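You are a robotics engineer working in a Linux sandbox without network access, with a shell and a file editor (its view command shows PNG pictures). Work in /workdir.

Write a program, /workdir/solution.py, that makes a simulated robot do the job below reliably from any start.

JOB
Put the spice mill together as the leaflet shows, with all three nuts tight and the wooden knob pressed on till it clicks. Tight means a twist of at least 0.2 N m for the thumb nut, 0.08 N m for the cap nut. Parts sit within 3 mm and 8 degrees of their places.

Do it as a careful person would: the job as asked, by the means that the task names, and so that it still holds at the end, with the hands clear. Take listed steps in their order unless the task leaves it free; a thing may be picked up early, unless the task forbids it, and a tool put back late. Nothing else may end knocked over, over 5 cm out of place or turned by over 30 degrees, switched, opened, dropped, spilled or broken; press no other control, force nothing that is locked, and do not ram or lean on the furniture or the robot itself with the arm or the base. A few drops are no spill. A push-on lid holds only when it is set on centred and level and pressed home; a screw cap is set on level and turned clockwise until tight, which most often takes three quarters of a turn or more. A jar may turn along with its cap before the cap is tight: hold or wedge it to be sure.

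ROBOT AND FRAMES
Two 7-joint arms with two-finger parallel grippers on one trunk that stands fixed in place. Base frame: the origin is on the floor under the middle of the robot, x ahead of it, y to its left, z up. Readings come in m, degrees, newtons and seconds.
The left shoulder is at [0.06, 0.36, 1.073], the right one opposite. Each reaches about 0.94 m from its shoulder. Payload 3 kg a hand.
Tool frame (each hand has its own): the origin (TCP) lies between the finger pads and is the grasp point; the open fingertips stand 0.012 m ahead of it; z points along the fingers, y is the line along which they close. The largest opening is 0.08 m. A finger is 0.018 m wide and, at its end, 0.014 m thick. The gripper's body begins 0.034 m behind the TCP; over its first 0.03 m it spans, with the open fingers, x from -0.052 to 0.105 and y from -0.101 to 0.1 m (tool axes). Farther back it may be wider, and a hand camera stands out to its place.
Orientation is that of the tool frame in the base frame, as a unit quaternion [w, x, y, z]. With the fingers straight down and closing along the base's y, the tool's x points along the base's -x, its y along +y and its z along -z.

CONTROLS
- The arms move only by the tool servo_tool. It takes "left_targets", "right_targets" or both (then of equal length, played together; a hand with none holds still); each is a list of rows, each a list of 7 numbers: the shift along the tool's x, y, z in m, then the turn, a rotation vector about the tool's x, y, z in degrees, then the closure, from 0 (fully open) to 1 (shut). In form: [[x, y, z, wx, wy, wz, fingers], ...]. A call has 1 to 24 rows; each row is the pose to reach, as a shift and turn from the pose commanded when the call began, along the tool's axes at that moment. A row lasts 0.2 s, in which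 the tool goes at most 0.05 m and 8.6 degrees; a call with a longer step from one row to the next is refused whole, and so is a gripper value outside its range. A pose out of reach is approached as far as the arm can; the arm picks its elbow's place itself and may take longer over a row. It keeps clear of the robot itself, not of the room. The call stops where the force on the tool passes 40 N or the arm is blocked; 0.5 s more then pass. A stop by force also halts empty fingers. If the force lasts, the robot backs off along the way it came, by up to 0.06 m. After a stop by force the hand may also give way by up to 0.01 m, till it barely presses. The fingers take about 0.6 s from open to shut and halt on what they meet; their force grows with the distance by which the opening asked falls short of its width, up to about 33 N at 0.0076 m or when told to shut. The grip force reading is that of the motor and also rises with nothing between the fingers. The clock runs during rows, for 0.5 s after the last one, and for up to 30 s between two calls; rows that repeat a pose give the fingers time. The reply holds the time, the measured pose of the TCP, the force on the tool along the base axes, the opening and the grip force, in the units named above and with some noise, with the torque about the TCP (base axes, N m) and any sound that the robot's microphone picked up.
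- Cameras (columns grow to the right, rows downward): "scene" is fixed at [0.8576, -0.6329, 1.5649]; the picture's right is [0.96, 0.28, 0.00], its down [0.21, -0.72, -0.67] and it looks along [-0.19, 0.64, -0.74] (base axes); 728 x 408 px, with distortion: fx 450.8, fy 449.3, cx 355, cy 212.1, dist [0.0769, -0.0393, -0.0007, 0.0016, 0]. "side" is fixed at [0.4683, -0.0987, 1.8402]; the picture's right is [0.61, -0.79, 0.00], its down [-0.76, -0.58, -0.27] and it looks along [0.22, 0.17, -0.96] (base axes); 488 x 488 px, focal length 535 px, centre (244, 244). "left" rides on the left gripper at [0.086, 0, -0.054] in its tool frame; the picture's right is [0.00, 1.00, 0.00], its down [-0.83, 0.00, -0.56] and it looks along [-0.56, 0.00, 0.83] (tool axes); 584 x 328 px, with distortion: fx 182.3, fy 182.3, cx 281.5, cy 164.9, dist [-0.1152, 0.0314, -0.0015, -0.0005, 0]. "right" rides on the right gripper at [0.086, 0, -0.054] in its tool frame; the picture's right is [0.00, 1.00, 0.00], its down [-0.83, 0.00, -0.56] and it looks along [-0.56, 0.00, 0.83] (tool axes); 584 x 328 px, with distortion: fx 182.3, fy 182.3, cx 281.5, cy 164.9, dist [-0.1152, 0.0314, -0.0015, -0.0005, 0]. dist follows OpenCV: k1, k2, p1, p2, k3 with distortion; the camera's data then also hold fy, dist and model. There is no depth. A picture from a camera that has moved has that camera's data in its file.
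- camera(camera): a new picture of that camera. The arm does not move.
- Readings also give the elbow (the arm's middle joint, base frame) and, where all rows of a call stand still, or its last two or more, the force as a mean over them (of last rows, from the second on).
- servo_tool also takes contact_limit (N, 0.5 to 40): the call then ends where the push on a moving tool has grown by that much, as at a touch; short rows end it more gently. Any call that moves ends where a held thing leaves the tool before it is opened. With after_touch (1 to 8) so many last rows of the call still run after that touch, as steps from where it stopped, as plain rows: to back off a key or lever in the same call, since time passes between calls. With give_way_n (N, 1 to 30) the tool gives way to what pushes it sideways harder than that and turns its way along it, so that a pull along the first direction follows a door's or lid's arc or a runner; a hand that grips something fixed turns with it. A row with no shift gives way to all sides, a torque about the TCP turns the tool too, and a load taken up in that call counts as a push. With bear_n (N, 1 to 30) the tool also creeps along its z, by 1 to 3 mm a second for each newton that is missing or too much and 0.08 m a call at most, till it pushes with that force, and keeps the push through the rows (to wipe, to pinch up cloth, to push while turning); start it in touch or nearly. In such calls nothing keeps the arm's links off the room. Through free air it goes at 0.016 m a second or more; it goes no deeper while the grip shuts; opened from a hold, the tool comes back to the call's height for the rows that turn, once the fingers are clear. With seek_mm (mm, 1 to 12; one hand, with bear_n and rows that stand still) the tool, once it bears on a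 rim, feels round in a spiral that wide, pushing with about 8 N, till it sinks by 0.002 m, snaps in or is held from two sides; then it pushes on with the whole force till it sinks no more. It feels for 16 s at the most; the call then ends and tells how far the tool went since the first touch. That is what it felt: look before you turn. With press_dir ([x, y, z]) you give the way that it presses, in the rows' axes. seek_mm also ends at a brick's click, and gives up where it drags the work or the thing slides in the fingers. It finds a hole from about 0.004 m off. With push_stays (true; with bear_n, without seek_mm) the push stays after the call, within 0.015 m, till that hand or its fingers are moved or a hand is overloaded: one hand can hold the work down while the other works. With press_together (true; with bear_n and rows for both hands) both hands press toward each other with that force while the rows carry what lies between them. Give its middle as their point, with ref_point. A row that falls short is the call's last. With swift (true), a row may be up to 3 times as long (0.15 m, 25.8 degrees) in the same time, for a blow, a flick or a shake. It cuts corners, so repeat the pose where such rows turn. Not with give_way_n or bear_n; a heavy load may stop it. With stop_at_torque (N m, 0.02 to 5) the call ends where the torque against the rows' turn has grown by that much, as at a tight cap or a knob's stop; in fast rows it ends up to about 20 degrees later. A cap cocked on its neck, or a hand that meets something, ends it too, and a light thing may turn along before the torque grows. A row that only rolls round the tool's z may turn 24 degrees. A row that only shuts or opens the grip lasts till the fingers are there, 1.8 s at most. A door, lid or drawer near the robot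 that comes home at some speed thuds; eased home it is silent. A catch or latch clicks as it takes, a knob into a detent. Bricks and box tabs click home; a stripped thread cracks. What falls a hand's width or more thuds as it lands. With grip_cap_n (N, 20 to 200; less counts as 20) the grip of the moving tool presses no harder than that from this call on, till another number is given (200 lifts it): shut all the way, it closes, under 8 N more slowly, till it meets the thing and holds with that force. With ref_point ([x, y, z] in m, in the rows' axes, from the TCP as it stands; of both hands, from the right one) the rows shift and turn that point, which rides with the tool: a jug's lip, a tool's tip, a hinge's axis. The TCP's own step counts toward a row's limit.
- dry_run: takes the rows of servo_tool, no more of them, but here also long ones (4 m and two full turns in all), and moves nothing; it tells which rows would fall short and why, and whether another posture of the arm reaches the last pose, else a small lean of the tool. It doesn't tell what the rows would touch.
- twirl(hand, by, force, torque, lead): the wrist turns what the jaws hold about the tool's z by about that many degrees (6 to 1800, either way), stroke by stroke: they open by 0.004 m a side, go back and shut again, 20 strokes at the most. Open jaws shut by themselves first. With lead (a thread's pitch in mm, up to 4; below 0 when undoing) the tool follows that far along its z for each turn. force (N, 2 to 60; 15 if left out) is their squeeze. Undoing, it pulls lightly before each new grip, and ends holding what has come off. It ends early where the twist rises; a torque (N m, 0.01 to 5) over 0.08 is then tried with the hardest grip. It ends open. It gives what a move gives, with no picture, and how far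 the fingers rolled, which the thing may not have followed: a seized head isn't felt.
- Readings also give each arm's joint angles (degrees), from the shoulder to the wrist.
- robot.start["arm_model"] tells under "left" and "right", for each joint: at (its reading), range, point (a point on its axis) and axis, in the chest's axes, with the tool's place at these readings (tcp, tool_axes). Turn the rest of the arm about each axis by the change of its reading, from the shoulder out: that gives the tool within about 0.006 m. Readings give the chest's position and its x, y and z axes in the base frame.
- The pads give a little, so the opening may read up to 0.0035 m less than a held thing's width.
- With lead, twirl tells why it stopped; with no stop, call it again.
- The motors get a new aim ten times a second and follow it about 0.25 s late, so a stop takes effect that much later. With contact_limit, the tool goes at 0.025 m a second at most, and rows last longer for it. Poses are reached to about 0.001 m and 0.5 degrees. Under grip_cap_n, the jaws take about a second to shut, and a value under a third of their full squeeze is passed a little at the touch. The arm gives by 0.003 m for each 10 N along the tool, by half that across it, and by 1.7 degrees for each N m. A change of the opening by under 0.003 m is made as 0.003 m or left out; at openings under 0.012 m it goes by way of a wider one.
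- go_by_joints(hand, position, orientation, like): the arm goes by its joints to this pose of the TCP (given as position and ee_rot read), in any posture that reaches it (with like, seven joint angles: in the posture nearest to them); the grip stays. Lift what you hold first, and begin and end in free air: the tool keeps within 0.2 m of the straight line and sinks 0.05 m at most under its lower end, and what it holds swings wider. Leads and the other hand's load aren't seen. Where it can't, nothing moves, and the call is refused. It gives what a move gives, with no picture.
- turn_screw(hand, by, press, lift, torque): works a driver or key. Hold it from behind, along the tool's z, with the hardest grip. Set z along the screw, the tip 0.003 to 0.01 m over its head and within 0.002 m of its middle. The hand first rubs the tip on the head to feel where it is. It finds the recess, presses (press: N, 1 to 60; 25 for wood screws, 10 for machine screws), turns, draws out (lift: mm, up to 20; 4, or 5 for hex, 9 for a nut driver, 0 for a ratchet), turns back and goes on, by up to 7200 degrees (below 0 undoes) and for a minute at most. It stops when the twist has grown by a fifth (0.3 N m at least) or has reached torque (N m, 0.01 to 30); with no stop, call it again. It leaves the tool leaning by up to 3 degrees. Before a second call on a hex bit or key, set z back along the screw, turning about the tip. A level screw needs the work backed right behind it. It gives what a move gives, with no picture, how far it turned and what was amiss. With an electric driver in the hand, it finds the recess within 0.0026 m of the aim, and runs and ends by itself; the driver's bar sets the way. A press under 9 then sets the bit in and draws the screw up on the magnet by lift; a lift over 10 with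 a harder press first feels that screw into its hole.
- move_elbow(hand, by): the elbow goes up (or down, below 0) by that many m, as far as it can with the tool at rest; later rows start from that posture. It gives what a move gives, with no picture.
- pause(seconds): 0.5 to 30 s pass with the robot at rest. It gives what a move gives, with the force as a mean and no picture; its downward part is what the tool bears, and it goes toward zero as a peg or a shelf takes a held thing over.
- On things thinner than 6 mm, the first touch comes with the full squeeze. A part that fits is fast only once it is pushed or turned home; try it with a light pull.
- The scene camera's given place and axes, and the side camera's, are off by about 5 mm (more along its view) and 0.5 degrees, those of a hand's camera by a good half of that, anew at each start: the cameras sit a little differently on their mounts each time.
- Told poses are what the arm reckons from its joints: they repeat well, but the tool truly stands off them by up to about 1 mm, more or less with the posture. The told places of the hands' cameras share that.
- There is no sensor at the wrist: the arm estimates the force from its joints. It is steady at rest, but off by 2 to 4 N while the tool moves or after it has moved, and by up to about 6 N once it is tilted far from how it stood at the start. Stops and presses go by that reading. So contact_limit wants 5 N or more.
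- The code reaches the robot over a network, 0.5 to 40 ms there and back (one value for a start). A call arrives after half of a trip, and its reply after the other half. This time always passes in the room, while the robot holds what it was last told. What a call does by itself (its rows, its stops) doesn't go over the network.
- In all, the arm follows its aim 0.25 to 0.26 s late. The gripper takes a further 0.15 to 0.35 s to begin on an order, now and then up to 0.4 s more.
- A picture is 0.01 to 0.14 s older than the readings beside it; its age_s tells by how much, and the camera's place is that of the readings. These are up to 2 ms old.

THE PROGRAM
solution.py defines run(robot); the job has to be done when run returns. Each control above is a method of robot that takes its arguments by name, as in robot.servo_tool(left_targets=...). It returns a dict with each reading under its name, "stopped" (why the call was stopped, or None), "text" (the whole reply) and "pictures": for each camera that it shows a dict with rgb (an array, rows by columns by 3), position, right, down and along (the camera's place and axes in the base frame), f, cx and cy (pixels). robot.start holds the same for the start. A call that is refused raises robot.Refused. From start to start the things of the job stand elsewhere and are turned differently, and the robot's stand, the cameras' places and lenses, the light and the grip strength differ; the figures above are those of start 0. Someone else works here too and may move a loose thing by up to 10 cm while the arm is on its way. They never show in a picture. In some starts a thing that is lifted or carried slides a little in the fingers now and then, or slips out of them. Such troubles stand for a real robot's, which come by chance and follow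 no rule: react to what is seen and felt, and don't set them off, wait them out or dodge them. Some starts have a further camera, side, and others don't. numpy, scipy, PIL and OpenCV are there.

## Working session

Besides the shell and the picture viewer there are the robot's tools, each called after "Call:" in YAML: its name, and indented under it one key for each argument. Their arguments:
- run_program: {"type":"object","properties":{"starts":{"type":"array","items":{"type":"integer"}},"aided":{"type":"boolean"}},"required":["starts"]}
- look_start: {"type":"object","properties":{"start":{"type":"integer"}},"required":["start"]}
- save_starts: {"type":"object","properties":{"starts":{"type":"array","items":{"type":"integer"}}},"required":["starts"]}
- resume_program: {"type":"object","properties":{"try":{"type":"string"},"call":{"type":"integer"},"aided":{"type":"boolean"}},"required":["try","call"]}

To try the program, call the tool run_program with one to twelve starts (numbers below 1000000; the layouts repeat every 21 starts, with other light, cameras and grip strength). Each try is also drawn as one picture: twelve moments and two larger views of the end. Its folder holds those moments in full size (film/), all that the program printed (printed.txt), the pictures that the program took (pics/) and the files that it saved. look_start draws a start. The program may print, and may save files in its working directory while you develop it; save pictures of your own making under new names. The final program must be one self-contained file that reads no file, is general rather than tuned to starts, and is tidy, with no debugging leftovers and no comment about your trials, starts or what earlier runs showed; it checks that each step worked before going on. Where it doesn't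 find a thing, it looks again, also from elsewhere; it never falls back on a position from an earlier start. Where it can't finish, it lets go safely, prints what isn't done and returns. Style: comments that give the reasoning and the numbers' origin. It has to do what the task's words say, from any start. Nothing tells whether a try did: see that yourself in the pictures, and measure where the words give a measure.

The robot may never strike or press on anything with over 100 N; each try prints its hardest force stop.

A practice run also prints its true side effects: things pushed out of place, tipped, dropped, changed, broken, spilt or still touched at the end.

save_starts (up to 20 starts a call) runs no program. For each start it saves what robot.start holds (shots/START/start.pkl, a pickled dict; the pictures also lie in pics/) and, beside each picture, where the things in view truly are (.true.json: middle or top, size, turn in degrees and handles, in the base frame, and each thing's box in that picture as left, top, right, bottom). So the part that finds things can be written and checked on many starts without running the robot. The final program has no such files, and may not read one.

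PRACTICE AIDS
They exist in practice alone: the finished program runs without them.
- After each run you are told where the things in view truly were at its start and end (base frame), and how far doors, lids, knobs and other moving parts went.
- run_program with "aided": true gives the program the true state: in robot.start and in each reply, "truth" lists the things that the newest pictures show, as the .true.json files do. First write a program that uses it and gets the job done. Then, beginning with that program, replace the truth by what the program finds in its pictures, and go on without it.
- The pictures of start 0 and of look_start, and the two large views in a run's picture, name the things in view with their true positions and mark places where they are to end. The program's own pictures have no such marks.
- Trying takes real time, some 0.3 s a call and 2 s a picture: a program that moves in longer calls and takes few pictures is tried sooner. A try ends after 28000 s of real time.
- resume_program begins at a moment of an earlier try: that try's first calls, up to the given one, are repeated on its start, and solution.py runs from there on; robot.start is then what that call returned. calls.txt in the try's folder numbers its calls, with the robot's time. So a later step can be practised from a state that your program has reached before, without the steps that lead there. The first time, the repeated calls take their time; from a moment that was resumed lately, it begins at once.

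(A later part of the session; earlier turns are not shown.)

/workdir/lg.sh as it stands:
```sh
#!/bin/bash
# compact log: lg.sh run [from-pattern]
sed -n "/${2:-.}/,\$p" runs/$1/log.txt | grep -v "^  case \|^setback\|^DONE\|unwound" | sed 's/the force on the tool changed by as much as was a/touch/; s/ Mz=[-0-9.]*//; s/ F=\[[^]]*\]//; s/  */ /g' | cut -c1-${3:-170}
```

Call:
run_program:
  starts: [177,178,179,180,181,182,183,184,185,186,187,188]
  aided: true

```text
start 177: the program ran to its end; ended at 1777 s after 937 calls; force stops 0; side effects: none; picture: runs/043_start177/film.png
truly, at the start (base frame, m): mill case middle [0.755, 0.069, 0.82], turned -78.0 degrees; spice drawer middle [0.715, 0.216, 0.761], turned -81.0 degrees; mill shaft middle [0.827, 0.252, 0.813], turned -81.0 degrees; cone burr middle [0.758, 0.294, 0.752], turned -63.0 degrees; ring burr middle [0.599, 0.306, 0.75], turned -68.0 degrees; brass hopper middle [0.873, 0.372, 0.761], turned -53.0 degrees; iron bridge middle [0.826, -0.152, 0.745], turned -89.0 degrees; bronze bush middle [0.641, -0.026, 0.75], turned -105.0 degrees; spacer ring middle [0.756, -0.172, 0.746], turned -95.0 degrees; crank arm middle [0.676, -0.133, 0.753], turned -114.0 degrees; thumb nut middle [0.768, -0.232, 0.748], turned -91.0 degrees; thumb nut middle [0.803, -0.341, 0.748], turned -78.0 degrees; cap nut middle [0.878, -0.292, 0.751], turned -114.0 degrees; wooden knob middle [0.578, -0.151, 0.757], turned -100.0 degrees; shaft holder middle [0.827, 0.252, 0.753], turned -81.0 degrees
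truly, at the end (base frame, m): mill case middle [0.755, 0.07, 0.82], turned -78.0 degrees; spice drawer middle [0.732, 0.064, 0.775], turned -78.0 degrees; mill shaft middle [0.755, 0.07, 0.866], turned -78.0 degrees; cone burr middle [0.755, 0.07, 0.836], turned -80.0 degrees; ring burr middle [0.755, 0.07, 0.834], turned -78.0 degrees; brass hopper middle [0.756, 0.069, 0.858], turned -71.0 degrees; iron bridge middle [0.756, 0.07, 0.885], turned -78.0 degrees; bronze bush middle [0.755, 0.07, 0.89], turned -92.0 degrees; spacer ring middle [0.755, 0.07, 0.906], turned -78.0 degrees; crank arm middle [0.764, 0.029, 0.924], turned -79.0 degrees; thumb nut middle [0.765, 0.021, 0.897], turned -119.0 degrees; thumb nut middle [0.745, 0.119, 0.897], turned -61.0 degrees; cap nut middle [0.756, 0.07, 0.933], turned -39.0 degrees; wooden knob middle [0.772, -0.014, 0.937], turned -107.0 degrees; star knob middle [0.67, 0.695, 0.751], turned -90.0 degrees; shaft holder middle [0.827, 0.252, 0.753], turned -81.0 degrees
the spice mill is put together | mishaps 2

start 178: the program ran to its end; ended at 1616 s after 771 calls; force stops 0; side effects: none; picture: runs/043_start178/film.png
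truly, at the start (base frame, m): mill case middle [0.785, 0.053, 0.82], turned -77.0 degrees; spice drawer middle [0.68, 0.251, 0.761], turned -87.0 degrees; mill shaft middle [0.83, 0.245, 0.813], turned -105.0 degrees; cone burr middle [0.753, 0.379, 0.752], turned -83.0 degrees; ring burr middle [0.621, 0.374, 0.75], turned -68.0 degrees; brass hopper middle [0.856, 0.352, 0.761], turned -80.0 degrees; iron bridge middle [0.832, -0.15, 0.745], turned -91.0 degrees; bronze bush middle [0.703, -0.092, 0.75], turned -118.0 degrees; spacer ring middle [0.751, -0.121, 0.746], turned -106.0 degrees; crank arm middle [0.6, -0.024, 0.753], turned -91.0 degrees; thumb nut middle [0.775, -0.237, 0.748], turned -105.0 degrees; thumb nut middle [0.649, -0.297, 0.748], turned -107.0 degrees; cap nut middle [0.72, -0.285, 0.751], turned -81.0 degrees; wooden knob middle [0.721, -0.178, 0.757], turned -96.0 degrees; shaft holder middle [0.83, 0.245, 0.753], turned -105.0 degrees
truly, at the end (base frame, m): mill case middle [0.761, 0.06, 0.82], turned -78.0 degrees; spice drawer middle [0.737, 0.056, 0.775], turned -78.0 degrees; mill shaft middle [0.761, 0.06, 0.866], turned -138.0 degrees; cone burr middle [0.761, 0.06, 0.836], turned -139.0 degrees; ring burr middle [0.761, 0.059, 0.834], turned -139.0 degrees; brass hopper middle [0.762, 0.059, 0.858], turned -96.0 degrees; iron bridge middle [0.761, 0.06, 0.885], turned -78.0 degrees; bronze bush middle [0.761, 0.059, 0.89], turned -51.0 degrees; spacer ring middle [0.761, 0.059, 0.906], turned -35.0 degrees; crank arm middle [0.769, 0.018, 0.924], turned -79.0 degrees; thumb nut middle [0.771, 0.011, 0.897], turned -105.0 degrees; thumb nut middle [0.75, 0.109, 0.897], turned -87.0 degrees; cap nut middle [0.761, 0.059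, 0.933], turned -71.0 degrees; wooden knob middle [0.778, -0.025, 0.937], turned -89.0 degrees; star knob middle [0.67, 0.695, 0.751], turned -90.0 degrees; shaft holder middle [0.83, 0.245, 0.753], turned -105.0 degrees
the spice mill is put together | mishaps 1

start 179: the program ran to its end; ended at 1449 s after 703 calls; force stops 0; side effects: none; picture: runs/043_start179/film.png
truly, at the start (base frame, m): mill case middle [0.795, 0.034, 0.82], turned -101.0 degrees; spice drawer middle [0.677, 0.175, 0.761], turned -91.0 degrees; mill shaft middle [0.856, 0.184, 0.813], turned -81.0 degrees; cone burr middle [0.648, 0.342, 0.752], turned -113.0 degrees; ring burr middle [0.771, 0.251, 0.75], turned -78.0 degrees; brass hopper middle [0.899, 0.317, 0.761], turned -88.0 degrees; iron bridge middle [0.837, -0.158, 0.745], turned -109.0 degrees; bronze bush middle [0.711, -0.089, 0.75], turned -93.0 degrees; spacer ring middle [0.666, -0.156, 0.746], turned -117.0 degrees; crank arm middle [0.628, -0.062, 0.753], turned -111.0 degrees; thumb nut middle [0.764, -0.213, 0.748], turned -101.0 degrees; thumb nut middle [0.845, -0.332, 0.748], turned -89.0 degrees; cap nut middle [0.763, -0.284, 0.751], turned -60.0 degrees; wooden knob middle [0.677, -0.229, 0.757], turned -95.0 degrees; shaft holder middle [0.856, 0.184, 0.753], turned -81.0 degrees
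truly, at the end (base frame, m): mill case middle [0.773, 0.036, 0.82], turned -103.0 degrees; spice drawer middle [0.75, 0.042, 0.775], turned -103.0 degrees; mill shaft middle [0.774, 0.036, 0.866], turned -103.0 degrees; cone burr middle [0.773, 0.036, 0.836], turned 139.0 degrees; ring burr middle [0.773, 0.037, 0.834], turned -103.0 degrees; brass hopper middle [0.773, 0.036, 0.858], turned -110.0 degrees; iron bridge middle [0.773, 0.036, 0.885], turned -103.0 degrees; bronze bush middle [0.774, 0.036, 0.89], turned -122.0 degrees; spacer ring middle [0.775, 0.036, 0.906], turned -124.0 degrees; crank arm middle [0.764, -0.004, 0.924], turned -104.0 degrees; thumb nut middle [0.761, -0.012, 0.897], turned -105.0 degrees; thumb nut middle [0.784, 0.085, 0.897], turned -98.0 degrees; cap nut middle [0.775, 0.036, 0.933], turned -33.0 degrees; wooden knob middle [0.754, -0.047, 0.937], turned -89.0 degrees; star knob middle [0.67, 0.695, 0.751], turned -90.0 degrees
the spice mill is put together | mishaps 0

start 180: the program ran to its end; ended at 1525 s after 744 calls; force stops 0; side effects: none; picture: runs/043_start180/film.png
truly, at the start (base frame, m): mill case middle [0.758, 0.096, 0.82], turned -81.0 degrees; spice drawer middle [0.68, 0.249, 0.761], turned -93.0 degrees; mill shaft middle [0.807, 0.235, 0.813], turned -112.0 degrees; cone burr middle [0.754, 0.332, 0.752], turned -117.0 degrees; ring burr middle [0.688, 0.324, 0.75], turned -88.0 degrees; brass hopper middle [0.837, 0.358, 0.761], turned -87.0 degrees; iron bridge middle [0.829, -0.134, 0.745], turned -96.0 degrees; bronze bush middle [0.874, -0.036, 0.75], turned -125.0 degrees; spacer ring middle [0.707, -0.038, 0.746], turned -114.0 degrees; crank arm middle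 [0.613, -0.043, 0.753], turned -80.0 degrees; thumb nut middle [0.716, -0.226, 0.748], turned -71.0 degrees; thumb nut middle [0.798, -0.294, 0.748], turned -125.0 degrees; cap nut middle [0.782, -0.239, 0.751], turned -59.0 degrees; wooden knob middle [0.627, -0.163, 0.757], turned -73.0 degrees; shaft holder middle [0.807, 0.235, 0.753], turned -112.0 degrees
truly, at the end (base frame, m): mill case middle [0.758, 0.096, 0.82], turned -82.0 degrees; spice drawer middle [0.735, 0.092, 0.775], turned -82.0 degrees; mill shaft middle [0.758, 0.096, 0.866], turned -82.0 degrees; cone burr middle [0.758, 0.096, 0.836], turned -83.0 degrees; ring burr middle [0.758, 0.096, 0.834], turned -142.0 degrees; brass hopper middle [0.758, 0.095, 0.858], turned -106.0 degrees; iron bridge middle [0.757, 0.095, 0.885], turned -81.0 degrees; bronze bush middle [0.758, 0.096, 0.89], turned -156.0 degrees; spacer ring middle [0.758, 0.096, 0.906], turned -96.0 degrees; crank arm middle [0.763, 0.055, 0.924], turned -83.0 degrees; thumb nut middle [0.765, 0.046, 0.897], turned -66.0 degrees; thumb nut middle [0.751, 0.145, 0.897], turned -113.0 degrees; cap nut middle [0.758, 0.096, 0.933], turned 33.0 degrees; wooden knob middle [0.769, 0.011, 0.937], turned -69.0 degrees; star knob middle [0.67, 0.695, 0.751], turned -90.0 degrees; shaft holder middle [0.807, 0.235, 0.753], turned -112.0 degrees
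the spice mill is put together | mishaps 1

start 181: the program ran to its end; ended at 1922 s after 1078 calls; force stops 0; side effects: none; picture: runs/043_start181/film.png
truly, at the start (base frame, m): mill case middle [0.792, 0.06, 0.82], turned -117.0 degrees; spice drawer middle [0.623, 0.253, 0.761], turned -78.0 degrees; mill shaft middle [0.834, 0.25, 0.813], turned -109.0 degrees; cone burr middle [0.815, 0.323, 0.752], turned -103.0 degrees; ring burr middle [0.669, 0.393, 0.75], turned -118.0 degrees; brass hopper middle [0.777, 0.404, 0.761], turned -88.0 degrees; iron bridge middle [0.855, -0.119, 0.745], turned -75.0 degrees; bronze bush middle [0.749, -0.092, 0.75], turned -60.0 degrees; spacer ring middle [0.795, -0.157, 0.746], turned -93.0 degrees; crank arm middle [0.631, 0.009, 0.753], turned -100.0 degrees; thumb nut middle [0.762, -0.226, 0.748], turned -96.0 degrees; thumb nut middle [0.687, -0.315, 0.748], turned -75.0 degrees; cap nut middle [0.83, -0.295, 0.751], turned -127.0 degrees; wooden knob middle [0.675, -0.23, 0.757], turned -111.0 degrees; shaft holder middle [0.834, 0.25, 0.753], turned -109.0 degrees
truly, at the end (base frame, m): mill case middle [0.785, 0.059, 0.82], turned -117.0 degrees; spice drawer middle [0.763, 0.069, 0.775], turned -117.0 degrees; mill shaft middle [0.785, 0.059, 0.866], turned -117.0 degrees; cone burr middle [0.784, 0.059, 0.836], turned 3.0 degrees; ring burr middle [0.784, 0.059, 0.834], turned 3.0 degrees; brass hopper middle [0.785, 0.059, 0.858], turned -140.0 degrees; iron bridge middle [0.785, 0.058, 0.885], turned 62.0 degrees; bronze bush middle [0.785, 0.059, 0.89], turned -12.0 degrees; spacer ring middle [0.785, 0.059, 0.906], turned -72.0 degrees; crank arm middle [0.765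, 0.023, 0.924], turned -117.0 degrees; thumb nut middle [0.761, 0.014, 0.897], turned -92.0 degrees; thumb nut middle [0.808, 0.103, 0.897], turned -36.0 degrees; cap nut middle [0.785, 0.06, 0.933], turned -73.0 degrees; wooden knob middle [0.745, -0.016, 0.937], turned -102.0 degrees; star knob middle [0.67, 0.695, 0.751], turned -90.0 degrees; shaft holder middle [0.834, 0.25, 0.753], turned -109.0 degrees
the spice mill is put together | mishaps 1

start 182: the program ran to its end; ended at 1698 s after 894 calls; force stops 0; side effects: none; picture: runs/043_start182/film.png
truly, at the start (base frame, m): mill case middle [0.737, 0.049, 0.82], turned -94.0 degrees; spice drawer middle [0.649, 0.275, 0.761], turned -75.0 degrees; mill shaft middle [0.784, 0.215, 0.813], turned -117.0 degrees; cone burr middle [0.771, 0.29, 0.752], turned -62.0 degrees; ring burr middle [0.699, 0.356, 0.75], turned -88.0 degrees; brass hopper middle [0.901, 0.356, 0.761], turned -54.0 degrees; iron bridge middle [0.844, -0.168, 0.745], turned -91.0 degrees; bronze bush middle [0.649, -0.062, 0.75], turned -101.0 degrees; spacer ring middle [0.781, -0.177, 0.746], turned -73.0 degrees; crank arm middle [0.671, -0.155, 0.753], turned -86.0 degrees; thumb nut middle [0.798, -0.233, 0.748], turned -93.0 degrees; thumb nut middle [0.811, -0.324, 0.748], turned -107.0 degrees; cap nut middle [0.932, -0.226, 0.751], turned -60.0 degrees; wooden knob middle [0.741, -0.301, 0.757], turned -78.0 degrees
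truly, at the end (base frame, m): mill case middle [0.737, 0.049, 0.82], turned -94.0 degrees; spice drawer middle [0.714, 0.052, 0.775], turned -94.0 degrees; mill shaft middle [0.737, 0.049, 0.866], turned -154.0 degrees; cone burr middle [0.737, 0.049, 0.836], turned -91.0 degrees; ring burr middle [0.738, 0.049, 0.834], turned -154.0 degrees; brass hopper middle [0.738, 0.05, 0.858], turned -91.0 degrees; iron bridge middle [0.737, 0.05, 0.885], turned -94.0 degrees; bronze bush middle [0.738, 0.049, 0.89], turned -80.0 degrees; spacer ring middle [0.738, 0.049, 0.906], turned -50.0 degrees; crank arm middle [0.735, 0.006, 0.924], turned -94.0 degrees; thumb nut middle [0.734, 0.0, 0.897], turned -113.0 degrees; thumb nut middle [0.74, 0.099, 0.897], turned -99.0 degrees; cap nut middle [0.738, 0.048, 0.933], turned -83.0 degrees; wooden knob middle [0.732, -0.038, 0.936], turned -64.0 degrees; star knob middle [0.67, 0.695, 0.751], turned -90.0 degrees; shaft holder middle [0.784, 0.215, 0.753], turned -117.0 degrees
the spice mill is put together | mishaps 3

start 183: the program ran to its end; ended at 1762 s after 919 calls; force stops 0; side effects: none; picture: runs/043_start183/film.png
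truly, at the start (base frame, m): mill case middle [0.779, 0.08, 0.82], turned -55.0 degrees; spice drawer middle [0.62, 0.243, 0.761], turned -86.0 degrees; mill shaft middle [0.841, 0.246, 0.813], turned -104.0 degrees; cone burr middle [0.751, 0.344, 0.752], turned -90.0 degrees; ring burr middle [0.682, 0.351, 0.75], turned -86.0 degrees; brass hopper middle [0.924, 0.368, 0.761], turned -78.0 degrees; iron bridge middle [0.817, -0.114, 0.745], turned -96.0 degrees; bronze bush middle [0.763, -0.107, 0.75], turned -67.0 degrees; spacer ring middle [0.682, -0.069, 0.746], turned -56.0 degrees; crank arm middle [0.585, -0.013, 0.753], turned -86.0 degrees; thumb nut middle [0.751, -0.245, 0.748], turned -104.0 degrees; thumb nut middle [0.751, -0.331, 0.748], turned -93.0 degrees; cap nut middle [0.802, -0.219, 0.751], turned -55.0 degrees; wooden knob middle [0.601, -0.118, 0.757], turned -97.0 degrees; shaft holder middle [0.841, 0.246, 0.753], turned -104.0 degrees
truly, at the end (base frame, m): mill case middle [0.755, 0.086, 0.82], turned -55.0 degrees; spice drawer middle [0.736, 0.073, 0.775], turned -55.0 degrees; mill shaft middle [0.755, 0.086, 0.866], turned -55.0 degrees; cone burr middle [0.755, 0.086, 0.836], turned -56.0 degrees; ring burr middle [0.755, 0.087, 0.834], turned -115.0 degrees; brass hopper middle [0.755, 0.088, 0.858], turned -85.0 degrees; iron bridge middle [0.756, 0.087, 0.885], turned -55.0 degrees; bronze bush middle [0.756, 0.086, 0.89], turned -40.0 degrees; spacer ring middle [0.756, 0.085, 0.906], turned -10.0 degrees; crank arm middle [0.779, 0.051, 0.924], turned -55.0 degrees; thumb nut middle [0.784, 0.045, 0.897], turned -70.0 degrees; thumb nut middle [0.727, 0.128, 0.897], turned -66.0 degrees; cap nut middle [0.756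, 0.086, 0.933], turned 40.0 degrees; wooden knob middle [0.804, 0.015, 0.936], turned -72.0 degrees; star knob middle [0.67, 0.695, 0.751], turned -90.0 degrees; shaft holder middle [0.842, 0.246, 0.753], turned -104.0 degrees
the spice mill is put together | mishaps 1

start 184: the program ran to its end; ended at 793 s after 758 calls; force stops 1, the hardest at 40 N; side effects: mill hopper on the floor; picture: runs/043_start184/film.png
truly, at the start (base frame, m): mill case middle [0.79, 0.061, 0.82], turned -60.0 degrees; spice drawer middle [0.703, 0.255, 0.761], turned -120.0 degrees; mill shaft middle [0.849, 0.224, 0.813], turned -89.0 degrees; cone burr middle [0.759, 0.364, 0.752], turned -101.0 degrees; ring burr middle [0.682, 0.372, 0.75], turned -124.0 degrees; brass hopper middle [0.86, 0.39, 0.761], turned -82.0 degrees; iron bridge middle [0.848, -0.149, 0.745], turned -83.0 degrees; bronze bush middle [0.679, -0.092, 0.75], turned -62.0 degrees; spacer ring middle [0.714, -0.151, 0.746], turned -99.0 degrees; crank arm middle [0.602, -0.118, 0.753], turned -76.0 degrees; thumb nut middle [0.713, -0.269, 0.748], turned -113.0 degrees; thumb nut middle [0.781, -0.218, 0.748], turned -71.0 degrees; cap nut middle [0.896, -0.272, 0.751], turned -60.0 degrees; wooden knob middle [0.659, -0.159, 0.757], turned -102.0 degrees
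truly, at the end (base frame, m): mill case middle [0.75, 0.074, 0.82], turned -61.0 degrees; spice drawer middle [0.729, 0.064, 0.775], turned -61.0 degrees; mill shaft middle [0.75, 0.074, 0.866], turned -99.0 degrees; cone burr middle [0.75, 0.074, 0.836], turned -160.0 degrees; ring burr middle [0.75, 0.075, 0.834], turned 179.0 degrees; brass hopper middle [0.533, -0.18, 0.021], turned 7.0 degrees; iron bridge middle [0.848, -0.149, 0.745], turned -83.0 degrees; bronze bush middle [0.679, -0.092, 0.75], turned -62.0 degrees; spacer ring middle [0.714, -0.151, 0.746], turned -99.0 degrees; crank arm middle [0.602, -0.118, 0.753], turned -76.0 degrees; thumb nut middle [0.713, -0.269, 0.748], turned -113.0 degrees; thumb nut middle [0.781, -0.218, 0.748], turned -71.0 degrees; cap nut middle [0.896, -0.272, 0.751], turned -60.0 degrees; wooden knob middle [0.659, -0.159, 0.757], turned -102.0 degrees; star knob middle [0.67, 0.695, 0.751], turned -90.0 degrees
not done: mount the hopper; mount the bridge; mount the bush; mount the thumb nut; mount the second thumb nut; tighten the second thumb nut; tighten the thumb nut; mount the spacer; mount the crank; mount the cap nut; tighten the cap nut; set the knob on; press the knob home; turn the crank along th | mishaps 9

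start 185: the program ran to its end; ended at 1546 s after 766 calls; force stops 0; side effects: none; picture: runs/043_start185/film.png
truly, at the start (base frame, m): mill case middle [0.792, 0.078, 0.82], turned -104.0 degrees; spice drawer middle [0.641, 0.258, 0.761], turned -80.0 degrees; mill shaft middle [0.829, 0.225, 0.813], turned -86.0 degrees; cone burr middle [0.787, 0.316, 0.752], turned -101.0 degrees; ring burr middle [0.753, 0.401, 0.75], turned -71.0 degrees; brass hopper middle [0.895, 0.376, 0.761], turned -109.0 degrees; iron bridge middle [0.84, -0.125, 0.745], turned -92.0 degrees; bronze bush middle [0.747, -0.098, 0.75], turned -76.0 degrees; spacer ring middle [0.725, -0.169, 0.746], turned -82.0 degrees; crank arm middle [0.623, -0.084, 0.753], turned -61.0 degrees; thumb nut middle [0.807, -0.237, 0.748], turned -79.0 degrees; thumb nut middle [0.748, -0.224, 0.748], turned -68.0 degrees; cap nut middle [0.753, -0.302, 0.751], turned -110.0 degrees; wooden knob middle [0.596, -0.185, 0.757], turned -55.0 degrees
truly, at the end (base frame, m): mill case middle [0.792, 0.078, 0.82], turned -104.0 degrees; spice drawer middle [0.769, 0.084, 0.775], turned -104.0 degrees; mill shaft middle [0.792, 0.077, 0.866], turned -104.0 degrees; cone burr middle [0.792, 0.078, 0.836], turned -104.0 degrees; ring burr middle [0.792, 0.078, 0.834], turned -164.0 degrees; brass hopper middle [0.792, 0.077, 0.858], turned -132.0 degrees; iron bridge middle [0.792, 0.078, 0.885], turned -104.0 degrees; bronze bush middle [0.792, 0.077, 0.89], turned -58.0 degrees; spacer ring middle [0.792, 0.077, 0.906], turned -42.0 degrees; crank arm middle [0.783, 0.036, 0.924], turned -103.0 degrees; thumb nut middle [0.804, 0.126, 0.897], turned -26.0 degrees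; thumb nut middle [0.779, 0.029, 0.897], turned -65.0 degrees; cap nut middle [0.792, 0.076, 0.933], turned -53.0 degrees; wooden knob middle [0.773, -0.007, 0.936], turned -46.0 degrees; star knob middle [0.67, 0.695, 0.751], turned -90.0 degrees
the spice mill is put together | mishaps 0

start 186: the program ran to its end; ended at 1643 s after 816 calls; force stops 0; side effects: none; picture: runs/043_start186/film.png
truly, at the start (base frame, m): mill case middle [0.796, 0.084, 0.82], turned -96.0 degrees; spice drawer middle [0.642, 0.16, 0.761], turned -117.0 degrees; mill shaft middle [0.815, 0.225, 0.813], turned -124.0 degrees; cone burr middle [0.799, 0.363, 0.752], turned -84.0 degrees; ring burr middle [0.723, 0.395, 0.75], turned -65.0 degrees; brass hopper middle [0.929, 0.363, 0.761], turned -74.0 degrees; iron bridge middle [0.851, -0.103, 0.745], turned -91.0 degrees; bronze bush middle [0.654, 0.055, 0.75], turned -124.0 degrees; spacer ring middle [0.769, -0.085, 0.746], turned -54.0 degrees; crank arm middle [0.601, -0.086, 0.753], turned -85.0 degrees; thumb nut middle [0.716, -0.273, 0.748], turned -69.0 degrees; thumb nut middle [0.7, -0.329, 0.748], turned -86.0 degrees; cap nut middle [0.778, -0.215, 0.751], turned -91.0 degrees; wooden knob middle [0.612, -0.209, 0.757], turned -127.0 degrees
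truly, at the end (base frame, m): mill case middle [0.787, 0.086, 0.82], turned -97.0 degrees; spice drawer middle [0.763, 0.088, 0.775], turned -97.0 degrees; mill shaft middle [0.787, 0.085, 0.866], turned -157.0 degrees; cone burr middle [0.787, 0.086, 0.836], turned -157.0 degrees; ring burr middle [0.786, 0.086, 0.834], turned -158.0 degrees; brass hopper middle [0.786, 0.085, 0.858], turned -99.0 degrees; iron bridge middle [0.787, 0.086, 0.885], turned -97.0 degrees; bronze bush middle [0.787, 0.085, 0.89], turned -111.0 degrees; spacer ring middle [0.787, 0.084, 0.906], turned -30.0 degrees; crank arm middle [0.782, 0.043, 0.924], turned -97.0 degrees; thumb nut middle [0.781, 0.037, 0.897], turned -65.0 degrees; thumb nut middle [0.793, 0.136, 0.897], turned -77.0 degrees; cap nut middle [0.787, 0.084, 0.933], turned -105.0 degrees; wooden knob middle [0.777, -0.001, 0.936], turned -123.0 degrees; star knob middle [0.67, 0.695, 0.751], turned -90.0 degrees; shaft holder middle [0.815, 0.225, 0.753], turned -124.0 degrees
the spice mill is put together | mishaps 1

start 187: the program ran to its end; ended at 1669 s after 799 calls; force stops 0; side effects: none; picture: runs/043_start187/film.png
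truly, at the start (base frame, m): mill case middle [0.793, 0.077, 0.82], turned -60.0 degrees; spice drawer middle [0.705, 0.232, 0.761], turned -89.0 degrees; mill shaft middle [0.83, 0.222, 0.813], turned -88.0 degrees; cone burr middle [0.793, 0.285, 0.752], turned -82.0 degrees; ring burr middle [0.691, 0.317, 0.75], turned -123.0 degrees; brass hopper middle [0.939, 0.329, 0.761], turned -64.0 degrees; iron bridge middle [0.83, -0.116, 0.745], turned -97.0 degrees; bronze bush middle [0.732, -0.053, 0.75], turned -96.0 degrees; spacer ring middle [0.762, -0.181, 0.746], turned -89.0 degrees; crank arm middle [0.643, -0.096, 0.753], turned -84.0 degrees; thumb nut middle [0.713, -0.108, 0.748], turned -84.0 degrees; thumb nut middle [0.765, -0.266, 0.748], turned -62.0 degrees; cap nut middle [0.78, -0.317, 0.751], turned -113.0 degrees; wooden knob middle [0.591, -0.236, 0.757], turned -66.0 degrees; shaft holder middle [0.83, 0.222, 0.753], turned -88.0 degrees
truly, at the end (base frame, m): mill case middle [0.761, 0.086, 0.82], turned -61.0 degrees; spice drawer middle [0.741, 0.074, 0.775], turned -61.0 degrees; mill shaft middle [0.762, 0.086, 0.866], turned -121.0 degrees; cone burr middle [0.762, 0.086, 0.836], turned 1.0 degrees; ring burr middle [0.761, 0.086, 0.834], turned -121.0 degrees; brass hopper middle [0.761, 0.087, 0.858], turned -66.0 degrees; iron bridge middle [0.762, 0.086, 0.885], turned -61.0 degrees; bronze bush middle [0.762, 0.086, 0.89], turned -72.0 degrees; spacer ring middle [0.762, 0.086, 0.906], turned -42.0 degrees; crank arm middle [0.783, 0.05, 0.924], turned -61.0 degrees; thumb nut middle [0.737, 0.129, 0.897], turned -70.0 degrees; thumb nut middle [0.786, 0.042, 0.897], turned -8.0 degrees; cap nut middle [0.763, 0.087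, 0.933], turned -83.0 degrees; wooden knob middle [0.804, 0.012, 0.937], turned -73.0 degrees; star knob middle [0.67, 0.695, 0.751], turned -90.0 degrees
the spice mill is put together | mishaps 1

start 188: the program ran to its end; ended at 1557 s after 735 calls; force stops 0; side effects: none; picture: runs/043_start188/film.png
truly, at the start (base frame, m): mill case middle [0.774, 0.083, 0.82], turned -100.0 degrees; spice drawer middle [0.637, 0.235, 0.761], turned -104.0 degrees; mill shaft middle [0.776, 0.254, 0.813], turned -82.0 degrees; cone burr middle [0.85, 0.28, 0.752], turned -76.0 degrees; ring burr middle [0.637, 0.381, 0.75], turned -102.0 degrees; brass hopper middle [0.938, 0.359, 0.761], turned -109.0 degrees; iron bridge middle [0.831, -0.149, 0.745], turned -70.0 degrees; bronze bush middle [0.695, -0.104, 0.75], turned -118.0 degrees; spacer ring middle [0.74, -0.167, 0.746], turned -52.0 degrees; crank arm middle [0.631, -0.001, 0.753], turned -122.0 degrees; thumb nut middle [0.71, -0.229, 0.748], turned -86.0 degrees; thumb nut middle [0.766, -0.282, 0.748], turned -99.0 degrees; cap nut middle [0.906, -0.214, 0.751], turned -59.0 degrees; wooden knob middle [0.631, -0.136, 0.757], turned -79.0 degrees; shaft holder middle [0.776, 0.254, 0.753], turned -82.0 degrees
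truly, at the end (base frame, m): mill case middle [0.774, 0.083, 0.82], turned -101.0 degrees; spice drawer middle [0.751, 0.089, 0.775], turned -101.0 degrees; mill shaft middle [0.774, 0.083, 0.866], turned -100.0 degrees; cone burr middle [0.774, 0.083, 0.836], turned -33.0 degrees; ring burr middle [0.774, 0.083, 0.834], turned -160.0 degrees; brass hopper middle [0.775, 0.082, 0.858], turned -138.0 degrees; iron bridge middle [0.774, 0.083, 0.885], turned -101.0 degrees; bronze bush middle [0.774, 0.082, 0.89], turned -116.0 degrees; spacer ring middle [0.774, 0.082, 0.906], turned -26.0 degrees; crank arm middle [0.767, 0.04, 0.924], turned -100.0 degrees; thumb nut middle [0.765, 0.034, 0.897], turned -104.0 degrees; thumb nut middle [0.784, 0.133, 0.897], turned -63.0 degrees; cap nut middle [0.774, 0.081, 0.933], turned -35.0 degrees; wooden knob middle [0.76, -0.003, 0.936], turned -68.0 degrees; shaft holder middle [0.776, 0.254, 0.753], turned -82.0 degrees; star knob middle [0.67, 0.695, 0.751], turned -90.0 degrees
the spice mill is put together | mishaps 0
```

```bash
cd /workdir && for d in runs/043_start*; do echo "== $d"; grep -h MISHAP $d/log.txt | cut -c1-200 | head -3; done; ./lg.sh runs/043_start184 'DONE mount the ring' 260 | head -30
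```

```text
== runs/043_start177
MISHAP Mishap('the left arm fell short') ["t=265 p=[747.4 167.5 997.9] F=[-0.5  0.1 -2. ] Mz=0.01 w=24.6 g=27.2  {'left hand out of reach, approached as far as the arm can': 'row 1 (row 1: joint 5, 6 
MISHAP Mishap('the cone could not be taken') ['t=403 p=[756.  288.1 809.3] F=[ 0.5 -0.3  0.6] Mz=0.07 w=42.1 g=0.1  ']
== runs/043_start178
MISHAP Mishap('the hopper is not where it was') ['t=366 p=[822.5 370.5 826.6] F=[-2.1 -1.5  0.3] Mz=0.08 w=19.8 g=0.0  ']
== runs/043_start179
== runs/043_start180
MISHAP Mishap('the cone is not where it was') ['t=191 p=[751.6 327.5 810. ] F=[ 2.4  0.4 -0.8] Mz=0.03 w=41.1 g=0.1  ']
== runs/043_start181
MISHAP Mishap('the cone does not go onto its place') ['t=458 p=[780.8  59.9 874.3] F=[-3.8 -1.  -3.9] Mz=0.00 w=24.2 g=38.9  ']
== runs/043_start182
MISHAP Mishap('the cone is not where it was') ['t=200 p=[774.1 296.1 809.8] F=[-0.4 -0.5 -0.4] Mz=0.27 w=41.2 g=0.0  ']
MISHAP Mishap('the right arm was held up on its way, or lost its load') ['t=533 p=[ 737.1 -180.5  814.9] F=[ 0.  -0.7  0.4] Mz=-0.25 w=0.0 g=22.7  the held thing left the tool; the commanded pose  ']
MISHAP Mishap('the second thumb nut was held up or lost') ['t=614 p=[ 734.4 -177.7  784.3] F=[-0.2 -0.4 -0.4] Mz=-0.22 w=0.0 g=19.2  the held thing left the tool; the commanded pose  ']
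== runs/043_start183
MISHAP Mishap('the left arm was held up on its way, or lost its load') ["t=454 p=[ 764.5 -101.1 1002.3] F=[-1.1 -0.7  1.1] Mz=0.02 w=0.0 g=28.9  the held thing left the tool; the commanded pose  {'hea
== runs/043_start184
MISHAP Mishap('the left arm fell short') ["t=158 p=[639.5 105.2 975.4] F=[-0.1  3.6 -1.9] Mz=-0.18 w=59.4 g=44.4  {'left hand out of reach, approached as far as the arm can': 'row 1 (row 1: joint 5, 6
MISHAP Mishap('the left arm was held up on its way, or lost its load') ["t=454 p=[ 760.7  198.3 1013.2] F=[2.2 6.2 2.2] Mz=-0.19 w=0.0 g=34.3  the held thing left the tool; the commanded pose  {'heard
MISHAP Mishap('not found: hopper') ['t=497 p=[632.3  38.  918.3] F=[1.1 5.6 0.6] Mz=-0.30 w=79.6 g=0.2  ']
== runs/043_start185
== runs/043_start186
MISHAP Mishap('the cone is not where it was') ['t=254 p=[798.3 358.1 809.2] F=[-0.3 -1.7  1.9] Mz=0.24 w=42.0 g=0.0  ']
== runs/043_start187
MISHAP Mishap('the left arm fell short') ["t=143 p=[656.8 154.1 976.3] F=[ 1.8 -0.8  0.6] Mz=-0.16 w=59.5 g=34.6  {'left hand out of reach, approached as far as the arm can': 'row 1 (row 1: joint 5, 6
== runs/043_start188sed: can't read runs/runs/043_start184/log.txt: No such file or directory
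```

```bash
cd /workdir && cat lg.sh ms.sh; ./lg.sh 043_start184 'DONE mount the ring' 300 | head -24; echo; grep -n '!!' runs/043_start184/log.txt | cut -c1-420 | head
```

```text
#!/bin/bash
# compact log: lg.sh run [from-pattern]
sed -n "/${2:-.}/,\$p" runs/$1/log.txt | grep -v "^  case \|^setback\|^DONE\|unwound" | sed 's/the force on the tool changed by as much as was a/touch/; s/ Mz=[-0-9.]*//; s/ F=\[[^]]*\]//; s/  */ /g' | cut -c1-${3:-170}
#!/bin/bash
# ms.sh run [before] [after] [width]: the mishaps with context
./lg.sh $1 . ${4:-210} | grep -v "twirl\|confirm.*q 0.[6-9]\|found.*err [0-3]\.[0-9] \|^ *[~^]\|^ unwind" | sed 's/Mishap//; s/ yaw \([-0-9.]*\) lean 0.0/ y\1/g; s/; the commanded pose//' | grep -B${2:-4} -A${3:-4} "MISHAP"
 truth ring [750. 75. 824.] tilt 0 | in case [-0.9 0.5 84. ] -120
plan hopper at [859.5 391.1 740. ] yaw 0.0 lean 0.0: left cost 0.5 tilt 43->43 wind 30->-11 goal [749.2 75. 837. ] yaw -41.1 lean 0.0 t=432
 #115 confirm hopper moved [ 0. -0.8] 0.0 lean 0 q 0.97
 #116 confirm hopper moved [-0.1 -0.1] 0.0 lean 0 q 0.95
 #117 confirm hopper moved [-0.2 0.1] 0.0 lean 0 q 0.89
 grasped t=446 p=[878.3 356.6 779.2] w=4.4 g=44.2 4.0
 !! left <genexpr><play<<genexpr><move<follow<go t=454 p=[ 760.7 198.3 1013.2] w=0.0 g=34.3 the held thing left the tool; the commanded pose {'heard': 'thud'} [20.9, 25.9, -2.2, 98.5, -54.0, 46.8, -115.1]
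MISHAP Mishap('the left arm was held up on its way, or lost its load') ["t=454 p=[ 760.7 198.3 1013.2] w=0.0 g=34.3 the held thing left the tool; the commanded pose {'heard': 'thud'}"]
 truth hopper [617. 184. 721.] tilt 48 | in case [-160.7 -63. -19. ] 106
 !! left fingers<let_go<attempt<run<run<<module> t=456 p=[ 760.9 198.8 1013.6] w=7.9 g=0.0 {'heard': 'thud'} [20.9, 25.9, -2.2, 98.5, -53.8, 46.8, -115.2]
#120 survey t=490 cpu=67 {'hopper': (533, -180, 0, 180)}
 found case 0.84 [750.5 74.9 740. ] yaw -61.2 lean 0.0[err 1.0 -0d tilt 0]
 found holder 0.93 [848.3 225.2 740. ] yaw 91.1 lean 0.0[err 1.4 0d tilt 0]
 found bridge 0.86 [ 848.5 -148.1 740. ] yaw 96.5 lean 0.0[err 1.1 -0d tilt 0]
 found crank 0.72 [591.3 -77.4 740. ] yaw -75.8 lean 0.0[err 0.6 0d tilt 0]
 found spacer 0.89 [ 714.2 -151. 740. ] yaw 0.0 lean 0.0[err 0.2 0d tilt 0]
 found bush 0.79 [678.9 -91.8 740. ] yaw 0.0 lean 0.0[err 0.2 0d tilt 0]
 found thumb nut 0.77 [ 781.1 -217.8 740. ] yaw 0.0 lean 0.0[err 0.2 0d tilt 0]
 found second thumb nut 0.79 [ 713.9 -268.6 740. ] yaw 0.0 lean 0.0[err 1.0 0d tilt 0]
 found knob 0.83 [ 659.9 -159.1 740. ] yaw 0.0 lean 0.0[err 0.9 0d tilt 0]
 found cap nut 0.93 [ 896.5 -271.5 740. ] yaw 0.0 lean 0.0[err 0.8 0d tilt 0]
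 found hopper 0.00 None
 #133 inspect hopper high 2.8 lean 0 q 0.35
MISHAP Mishap('not found: hopper') ['t=497 p=[632.3 38. 918.3] w=79.6 g=0.2 ']

23:  !! left <genexpr><play<<genexpr><move<draw_case<attempt t=113 p=[700.4  88.1 770.9] F=[3.5 7.7 1.2] Mz=-1.04 w=35.4 g=44.2  the force on the tool passed its limit at 40 N (t  [42.3, 50.2, -15.0, 97.8, -84.3, 36.8, -42.3]
38:  !! left <genexpr><play<<genexpr><move<follow<go t=156 p=[640.6 107.6 974.5] F=[1.1 4.1 0.5] Mz=-0.25 w=59.4 g=43.7  {'left hand out of reach, approached as far as the arm can': 'row 7 (row 7: joint 5, 6 at its end (1 is at the shoulder); short by 0.006 m and 1.0 degrees)'} [65.1, 40.3, -50.1, 88.9, -162.3, -32.8, 24.4]
40:  !! left <genexpr><play<<genexpr><move<follow<go t=157 p=[640.5 107.5 975.4] F=[ 0.   5.3 -1.1] Mz=-0.28 w=59.4 g=44.0  {'left hand out of reach, approached as far as the arm can': 'row 1 (row 1: joint 5, 6 at its end (1 is at the shoulder); short by 0.022 m and 0.0 degrees)'} [65.1, 40.3, -50.2, 88.8, -162.3, -32.9, 24.4]
42:  !! left <genexpr><play<<genexpr><move<follow<go t=158 p=[639.5 105.2 975.4] F=[-0.1  3.6 -1.9] Mz=-0.18 w=59.4 g=44.4  {'left hand out of reach, approached as far as the arm can': 'row 1 (row 1: joint 5, 6 at its end (1 is at the shoulder); short by 0.02 m and 4.0 degrees)'} [66.2, 40.9, -51.1, 88.8, -162.4, -32.9, 25.6]
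132:  !! left <genexpr><play<<genexpr><move<follow<go t=454 p=[ 760.7  198.3 1013.2] F=[2.2 6.2 2.2] Mz=-0.19 w=0.0 g=34.3  the held thing left the tool; the commanded pose  {'heard': 'thud'} [20.9, 25.9, -2.2, 98.5, -54.0, 46.8, -115.1]
136:  !! left fingers<let_go<attempt<run<run<<module> t=456 p=[ 760.9  198.8 1013.6] F=[1.9 5.7 0.1] Mz=-0.15 w=7.9 g=0.0  {'heard': 'thud'} [20.9, 25.9, -2.2, 98.5, -53.8, 46.8, -115.2]
```

```bash
cd /workdir && ./ms.sh 043_start177 7 3 330; echo; ./ms.sh 043_start187 7 3 330
```

```text
plan cone at [757.3 293.7 740. ] y50.8: left cost 4.0 tilt 50->50 wind 41->2 goal [754.9 69.3 830. ] y12.0 t=231
plan cone at [757.5 293.2 740. ] y39.1: left cost 2.6 tilt 42->42 wind 34->7 goal [754.9 69.3 830. ] y12.0 t=242
plan cone at [757.7 293.5 740. ] y57.6: left cost 5.1 tilt 42->42 wind 3->17 goal [754.9 69.3 830. ] y72.0 t=246
 grasped t=256 p=[751.7 293.8 760.8] w=24.6 g=26.9 25.5
 !! left <genexpr><play<<genexpr><move<follow<go t=263 p=[748.7 170. 995.4] w=24.6 g=26.9 {'left hand out of reach, approached as far as the arm can': 'row 4 (row 4: joint 5, 6 at its end (1 is at the shoulder); short by 0.006 m and 1.0 degrees)'} [45.0, 46.5, -41.4, 70.5, -162.6, -32.6, 18.8]
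 !! left <genexpr><play<<genexpr><move<follow<go t=264 p=[748.5 170.3 997.9] w=24.6 g=26.8 {'left hand out of reach, approached as far as the arm can': 'row 1 (row 1: joint 5, 6 at its end (1 is at the shoulder); short by 0.023 m and 0.0 degrees)'} [45.0, 46.4, -41.5, 70.4, -162.6, -32.7, 18.7]
 !! left <genexpr><play<<genexpr><move<follow<go t=265 p=[747.4 167.5 997.9] w=24.6 g=27.2 {'left hand out of reach, approached as far as the arm can': 'row 1 (row 1: joint 5, 6 at its end (1 is at the shoulder); short by 0.018 m and 2.0 degrees)'} [45.7, 46.8, -42.2, 70.1, -162.7, -33.1, 19.7]
MISHAP ('the left arm fell short') ["t=265 p=[747.4 167.5 997.9] w=24.6 g=27.2 {'left hand out of reach, approached as far as the arm can': 'row 1 (row 1: joint 5, 6 at its end (1 is at the shoulder); short by 0.018 m and 2.0 degrees)'}"]
 truth cone [754. 168. 977.] tilt 0 | in case [-97. 19.6 237. ] 24
#83 survey t=316 cpu=50 {}
 #97 examined cone 0.73 [758.5 293.4 740. ] y51.4[err [-0.5 -0.6 0. ] tilt 0]
--
plan cone at [757.8 293.7 740. ] y167.4: left cost 7.2 tilt 42->42 wind 37->2 goal [754.8 68.5 830. ] y132.2 t=363
plan cone at [758.2 292.9 740. ] y176.5: left cost 10.9 tilt 50->50 wind 46->2 goal [754.8 68.5 830. ] y132.2 t=372
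plan cone at [758. 292.6 740. ] y-171.1: left cost 9.0 tilt 42->42 wind 19->22 goal [754.8 68.5 830. ] y-167.8 t=376
plan cone at [758.2 293.5 740. ] y173.4: left cost 9.6 tilt 50->50 wind 43->2 goal [754.8 68.5 830. ] y132.2 t=380
plan cone at [758. 293. 740.] y-175.1: left cost 10.7 tilt 42->42 wind 15->22 goal [754.8 68.5 830. ] y-167.8 t=384
plan cone at [758. 293.3 740. ] y-133.2: left cost 7.2 tilt 42->42 wind 37->2 goal [754.8 68.5 830. ] y-167.8 t=388
plan cone at [758.1 293. 740. ] y-116.3: left cost 10.8 tilt 42->42 wind 64->12 goal [754.8 68.5 830. ] y-167.8 t=397
MISHAP ('the cone could not be taken') ['t=403 p=[756. 288.1 809.3] w=42.1 g=0.1 ']
#130 survey t=440 cpu=85 {}
plan cone at [758.2 293.6 740. ] y-125.9: left cost 9.8 tilt 50->50 wind 44->2 goal [755.1 68.9 830. ] y-167.9 t=440
 grasped t=454 p=[753.7 289.6 761.2] w=24.8 g=26.5 25.5

 drawn t=120 p=[697.7 102.2 772.2] w=56.4 g=0.1 [-31.01 11.29 0. ] [-32.44 9.64 1.5 ]
 truth case [762. 86. 740.] tilt 0 | in case [0. 0. 0.] 0
plan drawer at [676.2 232.1 740. ] y-89.1: left cost 4.1 tilt 35->35 wind 1->29 goal [704. 54.6 754. ] y-60.5 t=126
 grasped t=136 p=[671.6 231.2 770.9] w=59.5 g=35.0 59
 !! left <genexpr><play<<genexpr><move<follow<go t=141 p=[657.8 158.2 975.6] w=59.5 g=34.8 {'left hand out of reach, approached as far as the arm can': 'row 4 (row 4: joint 5, 6 at its end (1 is at the shoulder); short by 0.023 m and 3.0 degrees)'} [60.2, 39.7, -49.6, 89.3, -163.2, -32.7, 24.8]
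 !! left <genexpr><play<<genexpr><move<follow<go t=142 p=[657.9 158.5 976.7] w=59.5 g=35.0 {'left hand out of reach, approached as far as the arm can': 'row 1 (row 1: joint 5, 6 at its end (1 is at the shoulder); short by 0.022 m and 0.0 degrees)'} [60.2, 39.6, -49.7, 89.3, -163.2, -32.7, 24.8]
 !! left <genexpr><play<<genexpr><move<follow<go t=143 p=[656.8 154.1 976.3] w=59.5 g=34.6 {'left hand out of reach, approached as far as the arm can': 'row 1 (row 1: joint 5, 6 at its end (1 is at the shoulder); short by 0.02 m and 3.0 degrees)'} [61.5, 40.1, -50.6, 89.3, -163.3, -32.6, 26.1]
MISHAP ('the left arm fell short') ["t=143 p=[656.8 154.1 976.3] w=59.5 g=34.6 {'left hand out of reach, approached as far as the arm can': 'row 1 (row 1: joint 5, 6 at its end (1 is at the shoulder); short by 0.02 m and 3.0 degrees)'}"]
 truth drawer [661.5 154.7 945. ] tilt 1 | in case [-108.8 -54.6 205. ] -18
#35 survey t=193 cpu=29 {}
 #51 examined drawer 0.77 [676.1 230.4 740. ] y-88.5[err [-0.2 0.2 0.5] tilt 0]
```

```bash
cd /workdir && grep -n "unwind\|unwound" runs/043_start177/log.txt runs/043_start187/log.txt runs/043_start184/log.txt | cut -c1-260 | sed 's/F=\[[^]]*\] Mz=[-0-9.]* //; s/{.*}//' | head -24; ./lg.sh 043_start177 'DONE mount the shaft' 150 | grep "confirm cone\|sight cone\|insert.*cone" | head -40; grep -l "arm fell short" runs/04*/log.txt runs/039*/log.txt | wc -l; ls -d runs/04* runs/039* | wc -l
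```

```text
runs/043_start177/log.txt:33:  unwind t=126 p=[647.3  47.  783.8] w=35.6 g=0.2   [33.6, 47.9, -1.0, 95.0, -110.5, 15.8, -52.3]
runs/043_start177/log.txt:34:  unwound t=130 p=[ 631.4   42.4 1070.3] w=35.6 g=0.1   [40.2, 13.9, -6.7, 113.1, -54.2, 17.7, -110.1]
runs/043_start177/log.txt:57:  unwind t=198 p=[751.8 292.7 809.2] w=41.0 g=0.1   [24.8, 48.1, -27.8, 94.2, -114.6, -4.1, -39.1]
runs/043_start177/log.txt:58:  unwound t=203 p=[ 753.1  290.  1070.4] w=41.0 g=0.1   [13.6, 15.3, -3.6, 108.5, -65.0, 38.2, -84.0]
runs/043_start177/log.txt:63:  unwind t=213 p=[751.9 292.9 809.4] w=41.0 g=0.1   [7.0, 44.5, -7.2, 95.1, -124.4, 1.9, -46.7]
runs/043_start177/log.txt:64:  unwound t=218 p=[ 751.3  291.4 1070.4] w=41.0 g=0.1   [9.0, 13.5, -3.1, 112.2, -50.0, 24.3, -109.8]
runs/043_start177/log.txt:73:  unwind t=234 p=[752.4 291.9 808.9] w=41.0 g=0.1   [14.1, 45.4, -15.0, 94.7, -121.2, 0.1, -43.0]
runs/043_start177/log.txt:74:  unwound t=239 p=[ 752.4  289.8 1070.1] w=41.0 g=0.0   [14.2, 15.8, -3.4, 107.6, -63.8, 41.0, -83.1]
runs/043_start177/log.txt:84:  unwind t=263 p=[748.7 170.  995.4] w=24.6 g=26.9  {'left hand out of reach, approached as far as the arm can': 'row 4 (row 4: joint 5, 6 at its end (1 is at the shoulder); short by 0.006 m and 1.0 degr
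runs/043_start177/log.txt:86:  unwound t=264 p=[748.5 170.3 997.9] w=24.6 g=26.8  {'left hand out of reach, approached as far as the arm can': 'row 1 (row 1: joint 5, 6 at its end (1 is at the shoulder); short by 0.023 m and 0.0 deg
runs/043_start177/log.txt:91:  unwind t=276 p=[751.6 293.8 809.1] w=30.5 g=0.0   [-1.5, 46.2, 2.3, 90.8, -142.8, -1.9, -40.8]
runs/043_start177/log.txt:92:  unwound t=285 p=[ 610.2  430.2 1090. ] w=30.5 g=0.0   [0.2, 0.3, -7.5, 115.4, 0.1, 64.1, -117.3]
runs/043_start177/log.txt:110:  unwind t=339 p=[721.8 241.3 818.6] w=42.1 g=0.1   [18.6, 40.7, -8.5, 119.7, -0.6, -17.8, -170.6]
runs/043_start177/log.txt:111:  unwound t=345 p=[ 754.3  288.4 1069.9] w=42.1 g=0.1   [16.4, 16.3, -5.5, 107.0, -63.6, 41.3, -82.4]
runs/043_start177/log.txt:122:  unwind t=365 p=[751.9 290.6 808.6] w=42.1 g=0.0   [11.7, 43.3, -10.8, 99.6, -104.5, 7.6, -55.9]
runs/043_start177/log.txt:123:  unwound t=369 p=[ 753.4  289.3 1069.6] w=42.1 g=0.0   [13.0, 15.6, -3.7, 107.2, -51.4, 37.9, -96.1]
runs/043_start177/log.txt:134:  unwind t=390 p=[752.4 291.1 809. ] w=42.1 g=0.0   [16.6, 44.6, -17.1, 98.1, -107.4, 3.5, -50.3]
runs/043_start177/log.txt:135:  unwound t=395 p=[ 752.8  290.2 1070.2] w=42.1 g=0.1   [11.4, 15.3, -2.2, 107.6, -51.9, 37.1, -96.6]
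runs/043_start177/log.txt:180:  unwind t=526 p=[ 609.5  429.8 1089.4] w=20.0 g=0.1   [65.8, 1.1, -73.4, 115.4, 1.3, 64.4, -118.3]
runs/043_start177/log.txt:181:  unwound t=534 p=[ 759.6  388.6 1069.7] w=20.0 g=0.1   [3.1, 14.7, -4.4, 110.0, -51.4, 27.9, -72.6]
runs/043_start177/log.txt:232:  unwind t=701 p=[630.8  54.4 958.8] w=42.7 g=0.0   [77.5, 33.9, -46.4, 114.5, -33.8, 3.7, -108.8]
runs/043_start177/log.txt:233:  unwound t=705 p=[ 757.8 -234.8 1069.9] w=42.7 g=0.1   [14.6, 16.5, -3.2, 106.7, -34.5, 30.7, -122.4]
runs/043_start177/log.txt:309:  unwind t=1307 p=[631.4  53.6 980.4] w=70.2 g=0.0   [80.6, 32.4, -48.8, 115.6, -24.0, 4.7, -118.7]
runs/043_start177/log.txt:310:  unwound t=1312 p=[ 723.3  -41.7 1070. ] w=70.2 g=0.1   [12.8, 22.8, 7.8, 98.9, 67.2, 43.4, -100.7]
 #48 confirm cone moved [-0.8 -1.7] -27.8 lean 0 q 0.77
 #50 confirm cone moved [0.2 0.9] -18.7 lean 0 q 0.79
 #54 confirm cone moved [ 0.2 -0.5] 12.1 lean 0 q 0.83
 #56 confirm cone moved [-0.4 0.9] 22.5 lean 0 q 0.79
 #60 confirm cone moved [ 0.1 -0.9] 32.0 lean 0 q 0.76
 #62 confirm cone moved [ 0.2 -0.3] -10.0 lean 0 q 0.75
 #64 confirm cone moved [ 0.2 -0. ] 18.6 lean 0 q 0.77
 #66 confirm cone moved [-0.4 0.7] -12.5 lean 0 q 0.76
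 #70 confirm cone moved [ 0.2 -0.5] -11.8 lean 0 q 0.82
 #72 confirm cone moved [0.2 0.4] 18.5 lean 0 q 0.82
 #74 confirm cone moved [-0.3 0.1] -5.7 lean 0 q 0.78
 #75 confirm cone moved [0.4 0.3] 0.0 lean 0 q 0.73
 #76 confirm cone moved [-0. -0.4] 0.0 lean 0 q 0.68
 #102 confirm cone moved [-0.3 -0.5] 19.8 lean 0 q 0.81
 #104 confirm cone moved [-0.2 0.3] 40.6 lean 0 q 0.79
 #106 confirm cone moved [ 0.1 -0.4] -11.3 lean 0 q 0.81
 #108 confirm cone moved [ 0.2 -0. ] 25.0 lean 0 q 0.81
 #110 confirm cone moved [-0.3 0.8] 41.8 lean 0 q 0.78
 #114 confirm cone moved [ 0.3 -0.8] 9.1 lean 0 q 0.78
 #116 confirm cone moved [-0.2 -0.3] 12.4 lean 0 q 0.80
 #118 confirm cone moved [0.1 0.8] -15.5 lean 0 q 0.78
 #120 confirm cone moved [-0.1 -0.5] 11.5 lean 0 q 0.81
 #122 confirm cone moved [-0.1 0.3] 42.0 lean 0 q 0.76
 #126 confirm cone moved [ 0.2 -0.3] 16.9 lean 0 q 0.80
 #128 confirm cone moved [ 0.3 -0.3] -8.4 lean 0 q 0.82
 #145 confirm cone moved [-0.1 -0.9] -5.6 lean 0 q 0.80
 #146 confirm cone moved [0.3 0.7] 0.0 lean 0 q 0.71
 #147 confirm cone moved [-0. -0.4] 0.0 lean 0 q 0.76
 #149 sight cone moved [-0.1 -0.1 0. ] 4.8 q 0.83 | slid [-0.1 -0.1 0. ] q 0.83 w=24.8
 insert t=473 p=[748.9 69.8 849.3] w=24.0 g=27.4 cone 4.11 [0. 0. 0.] 0
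10
60
```

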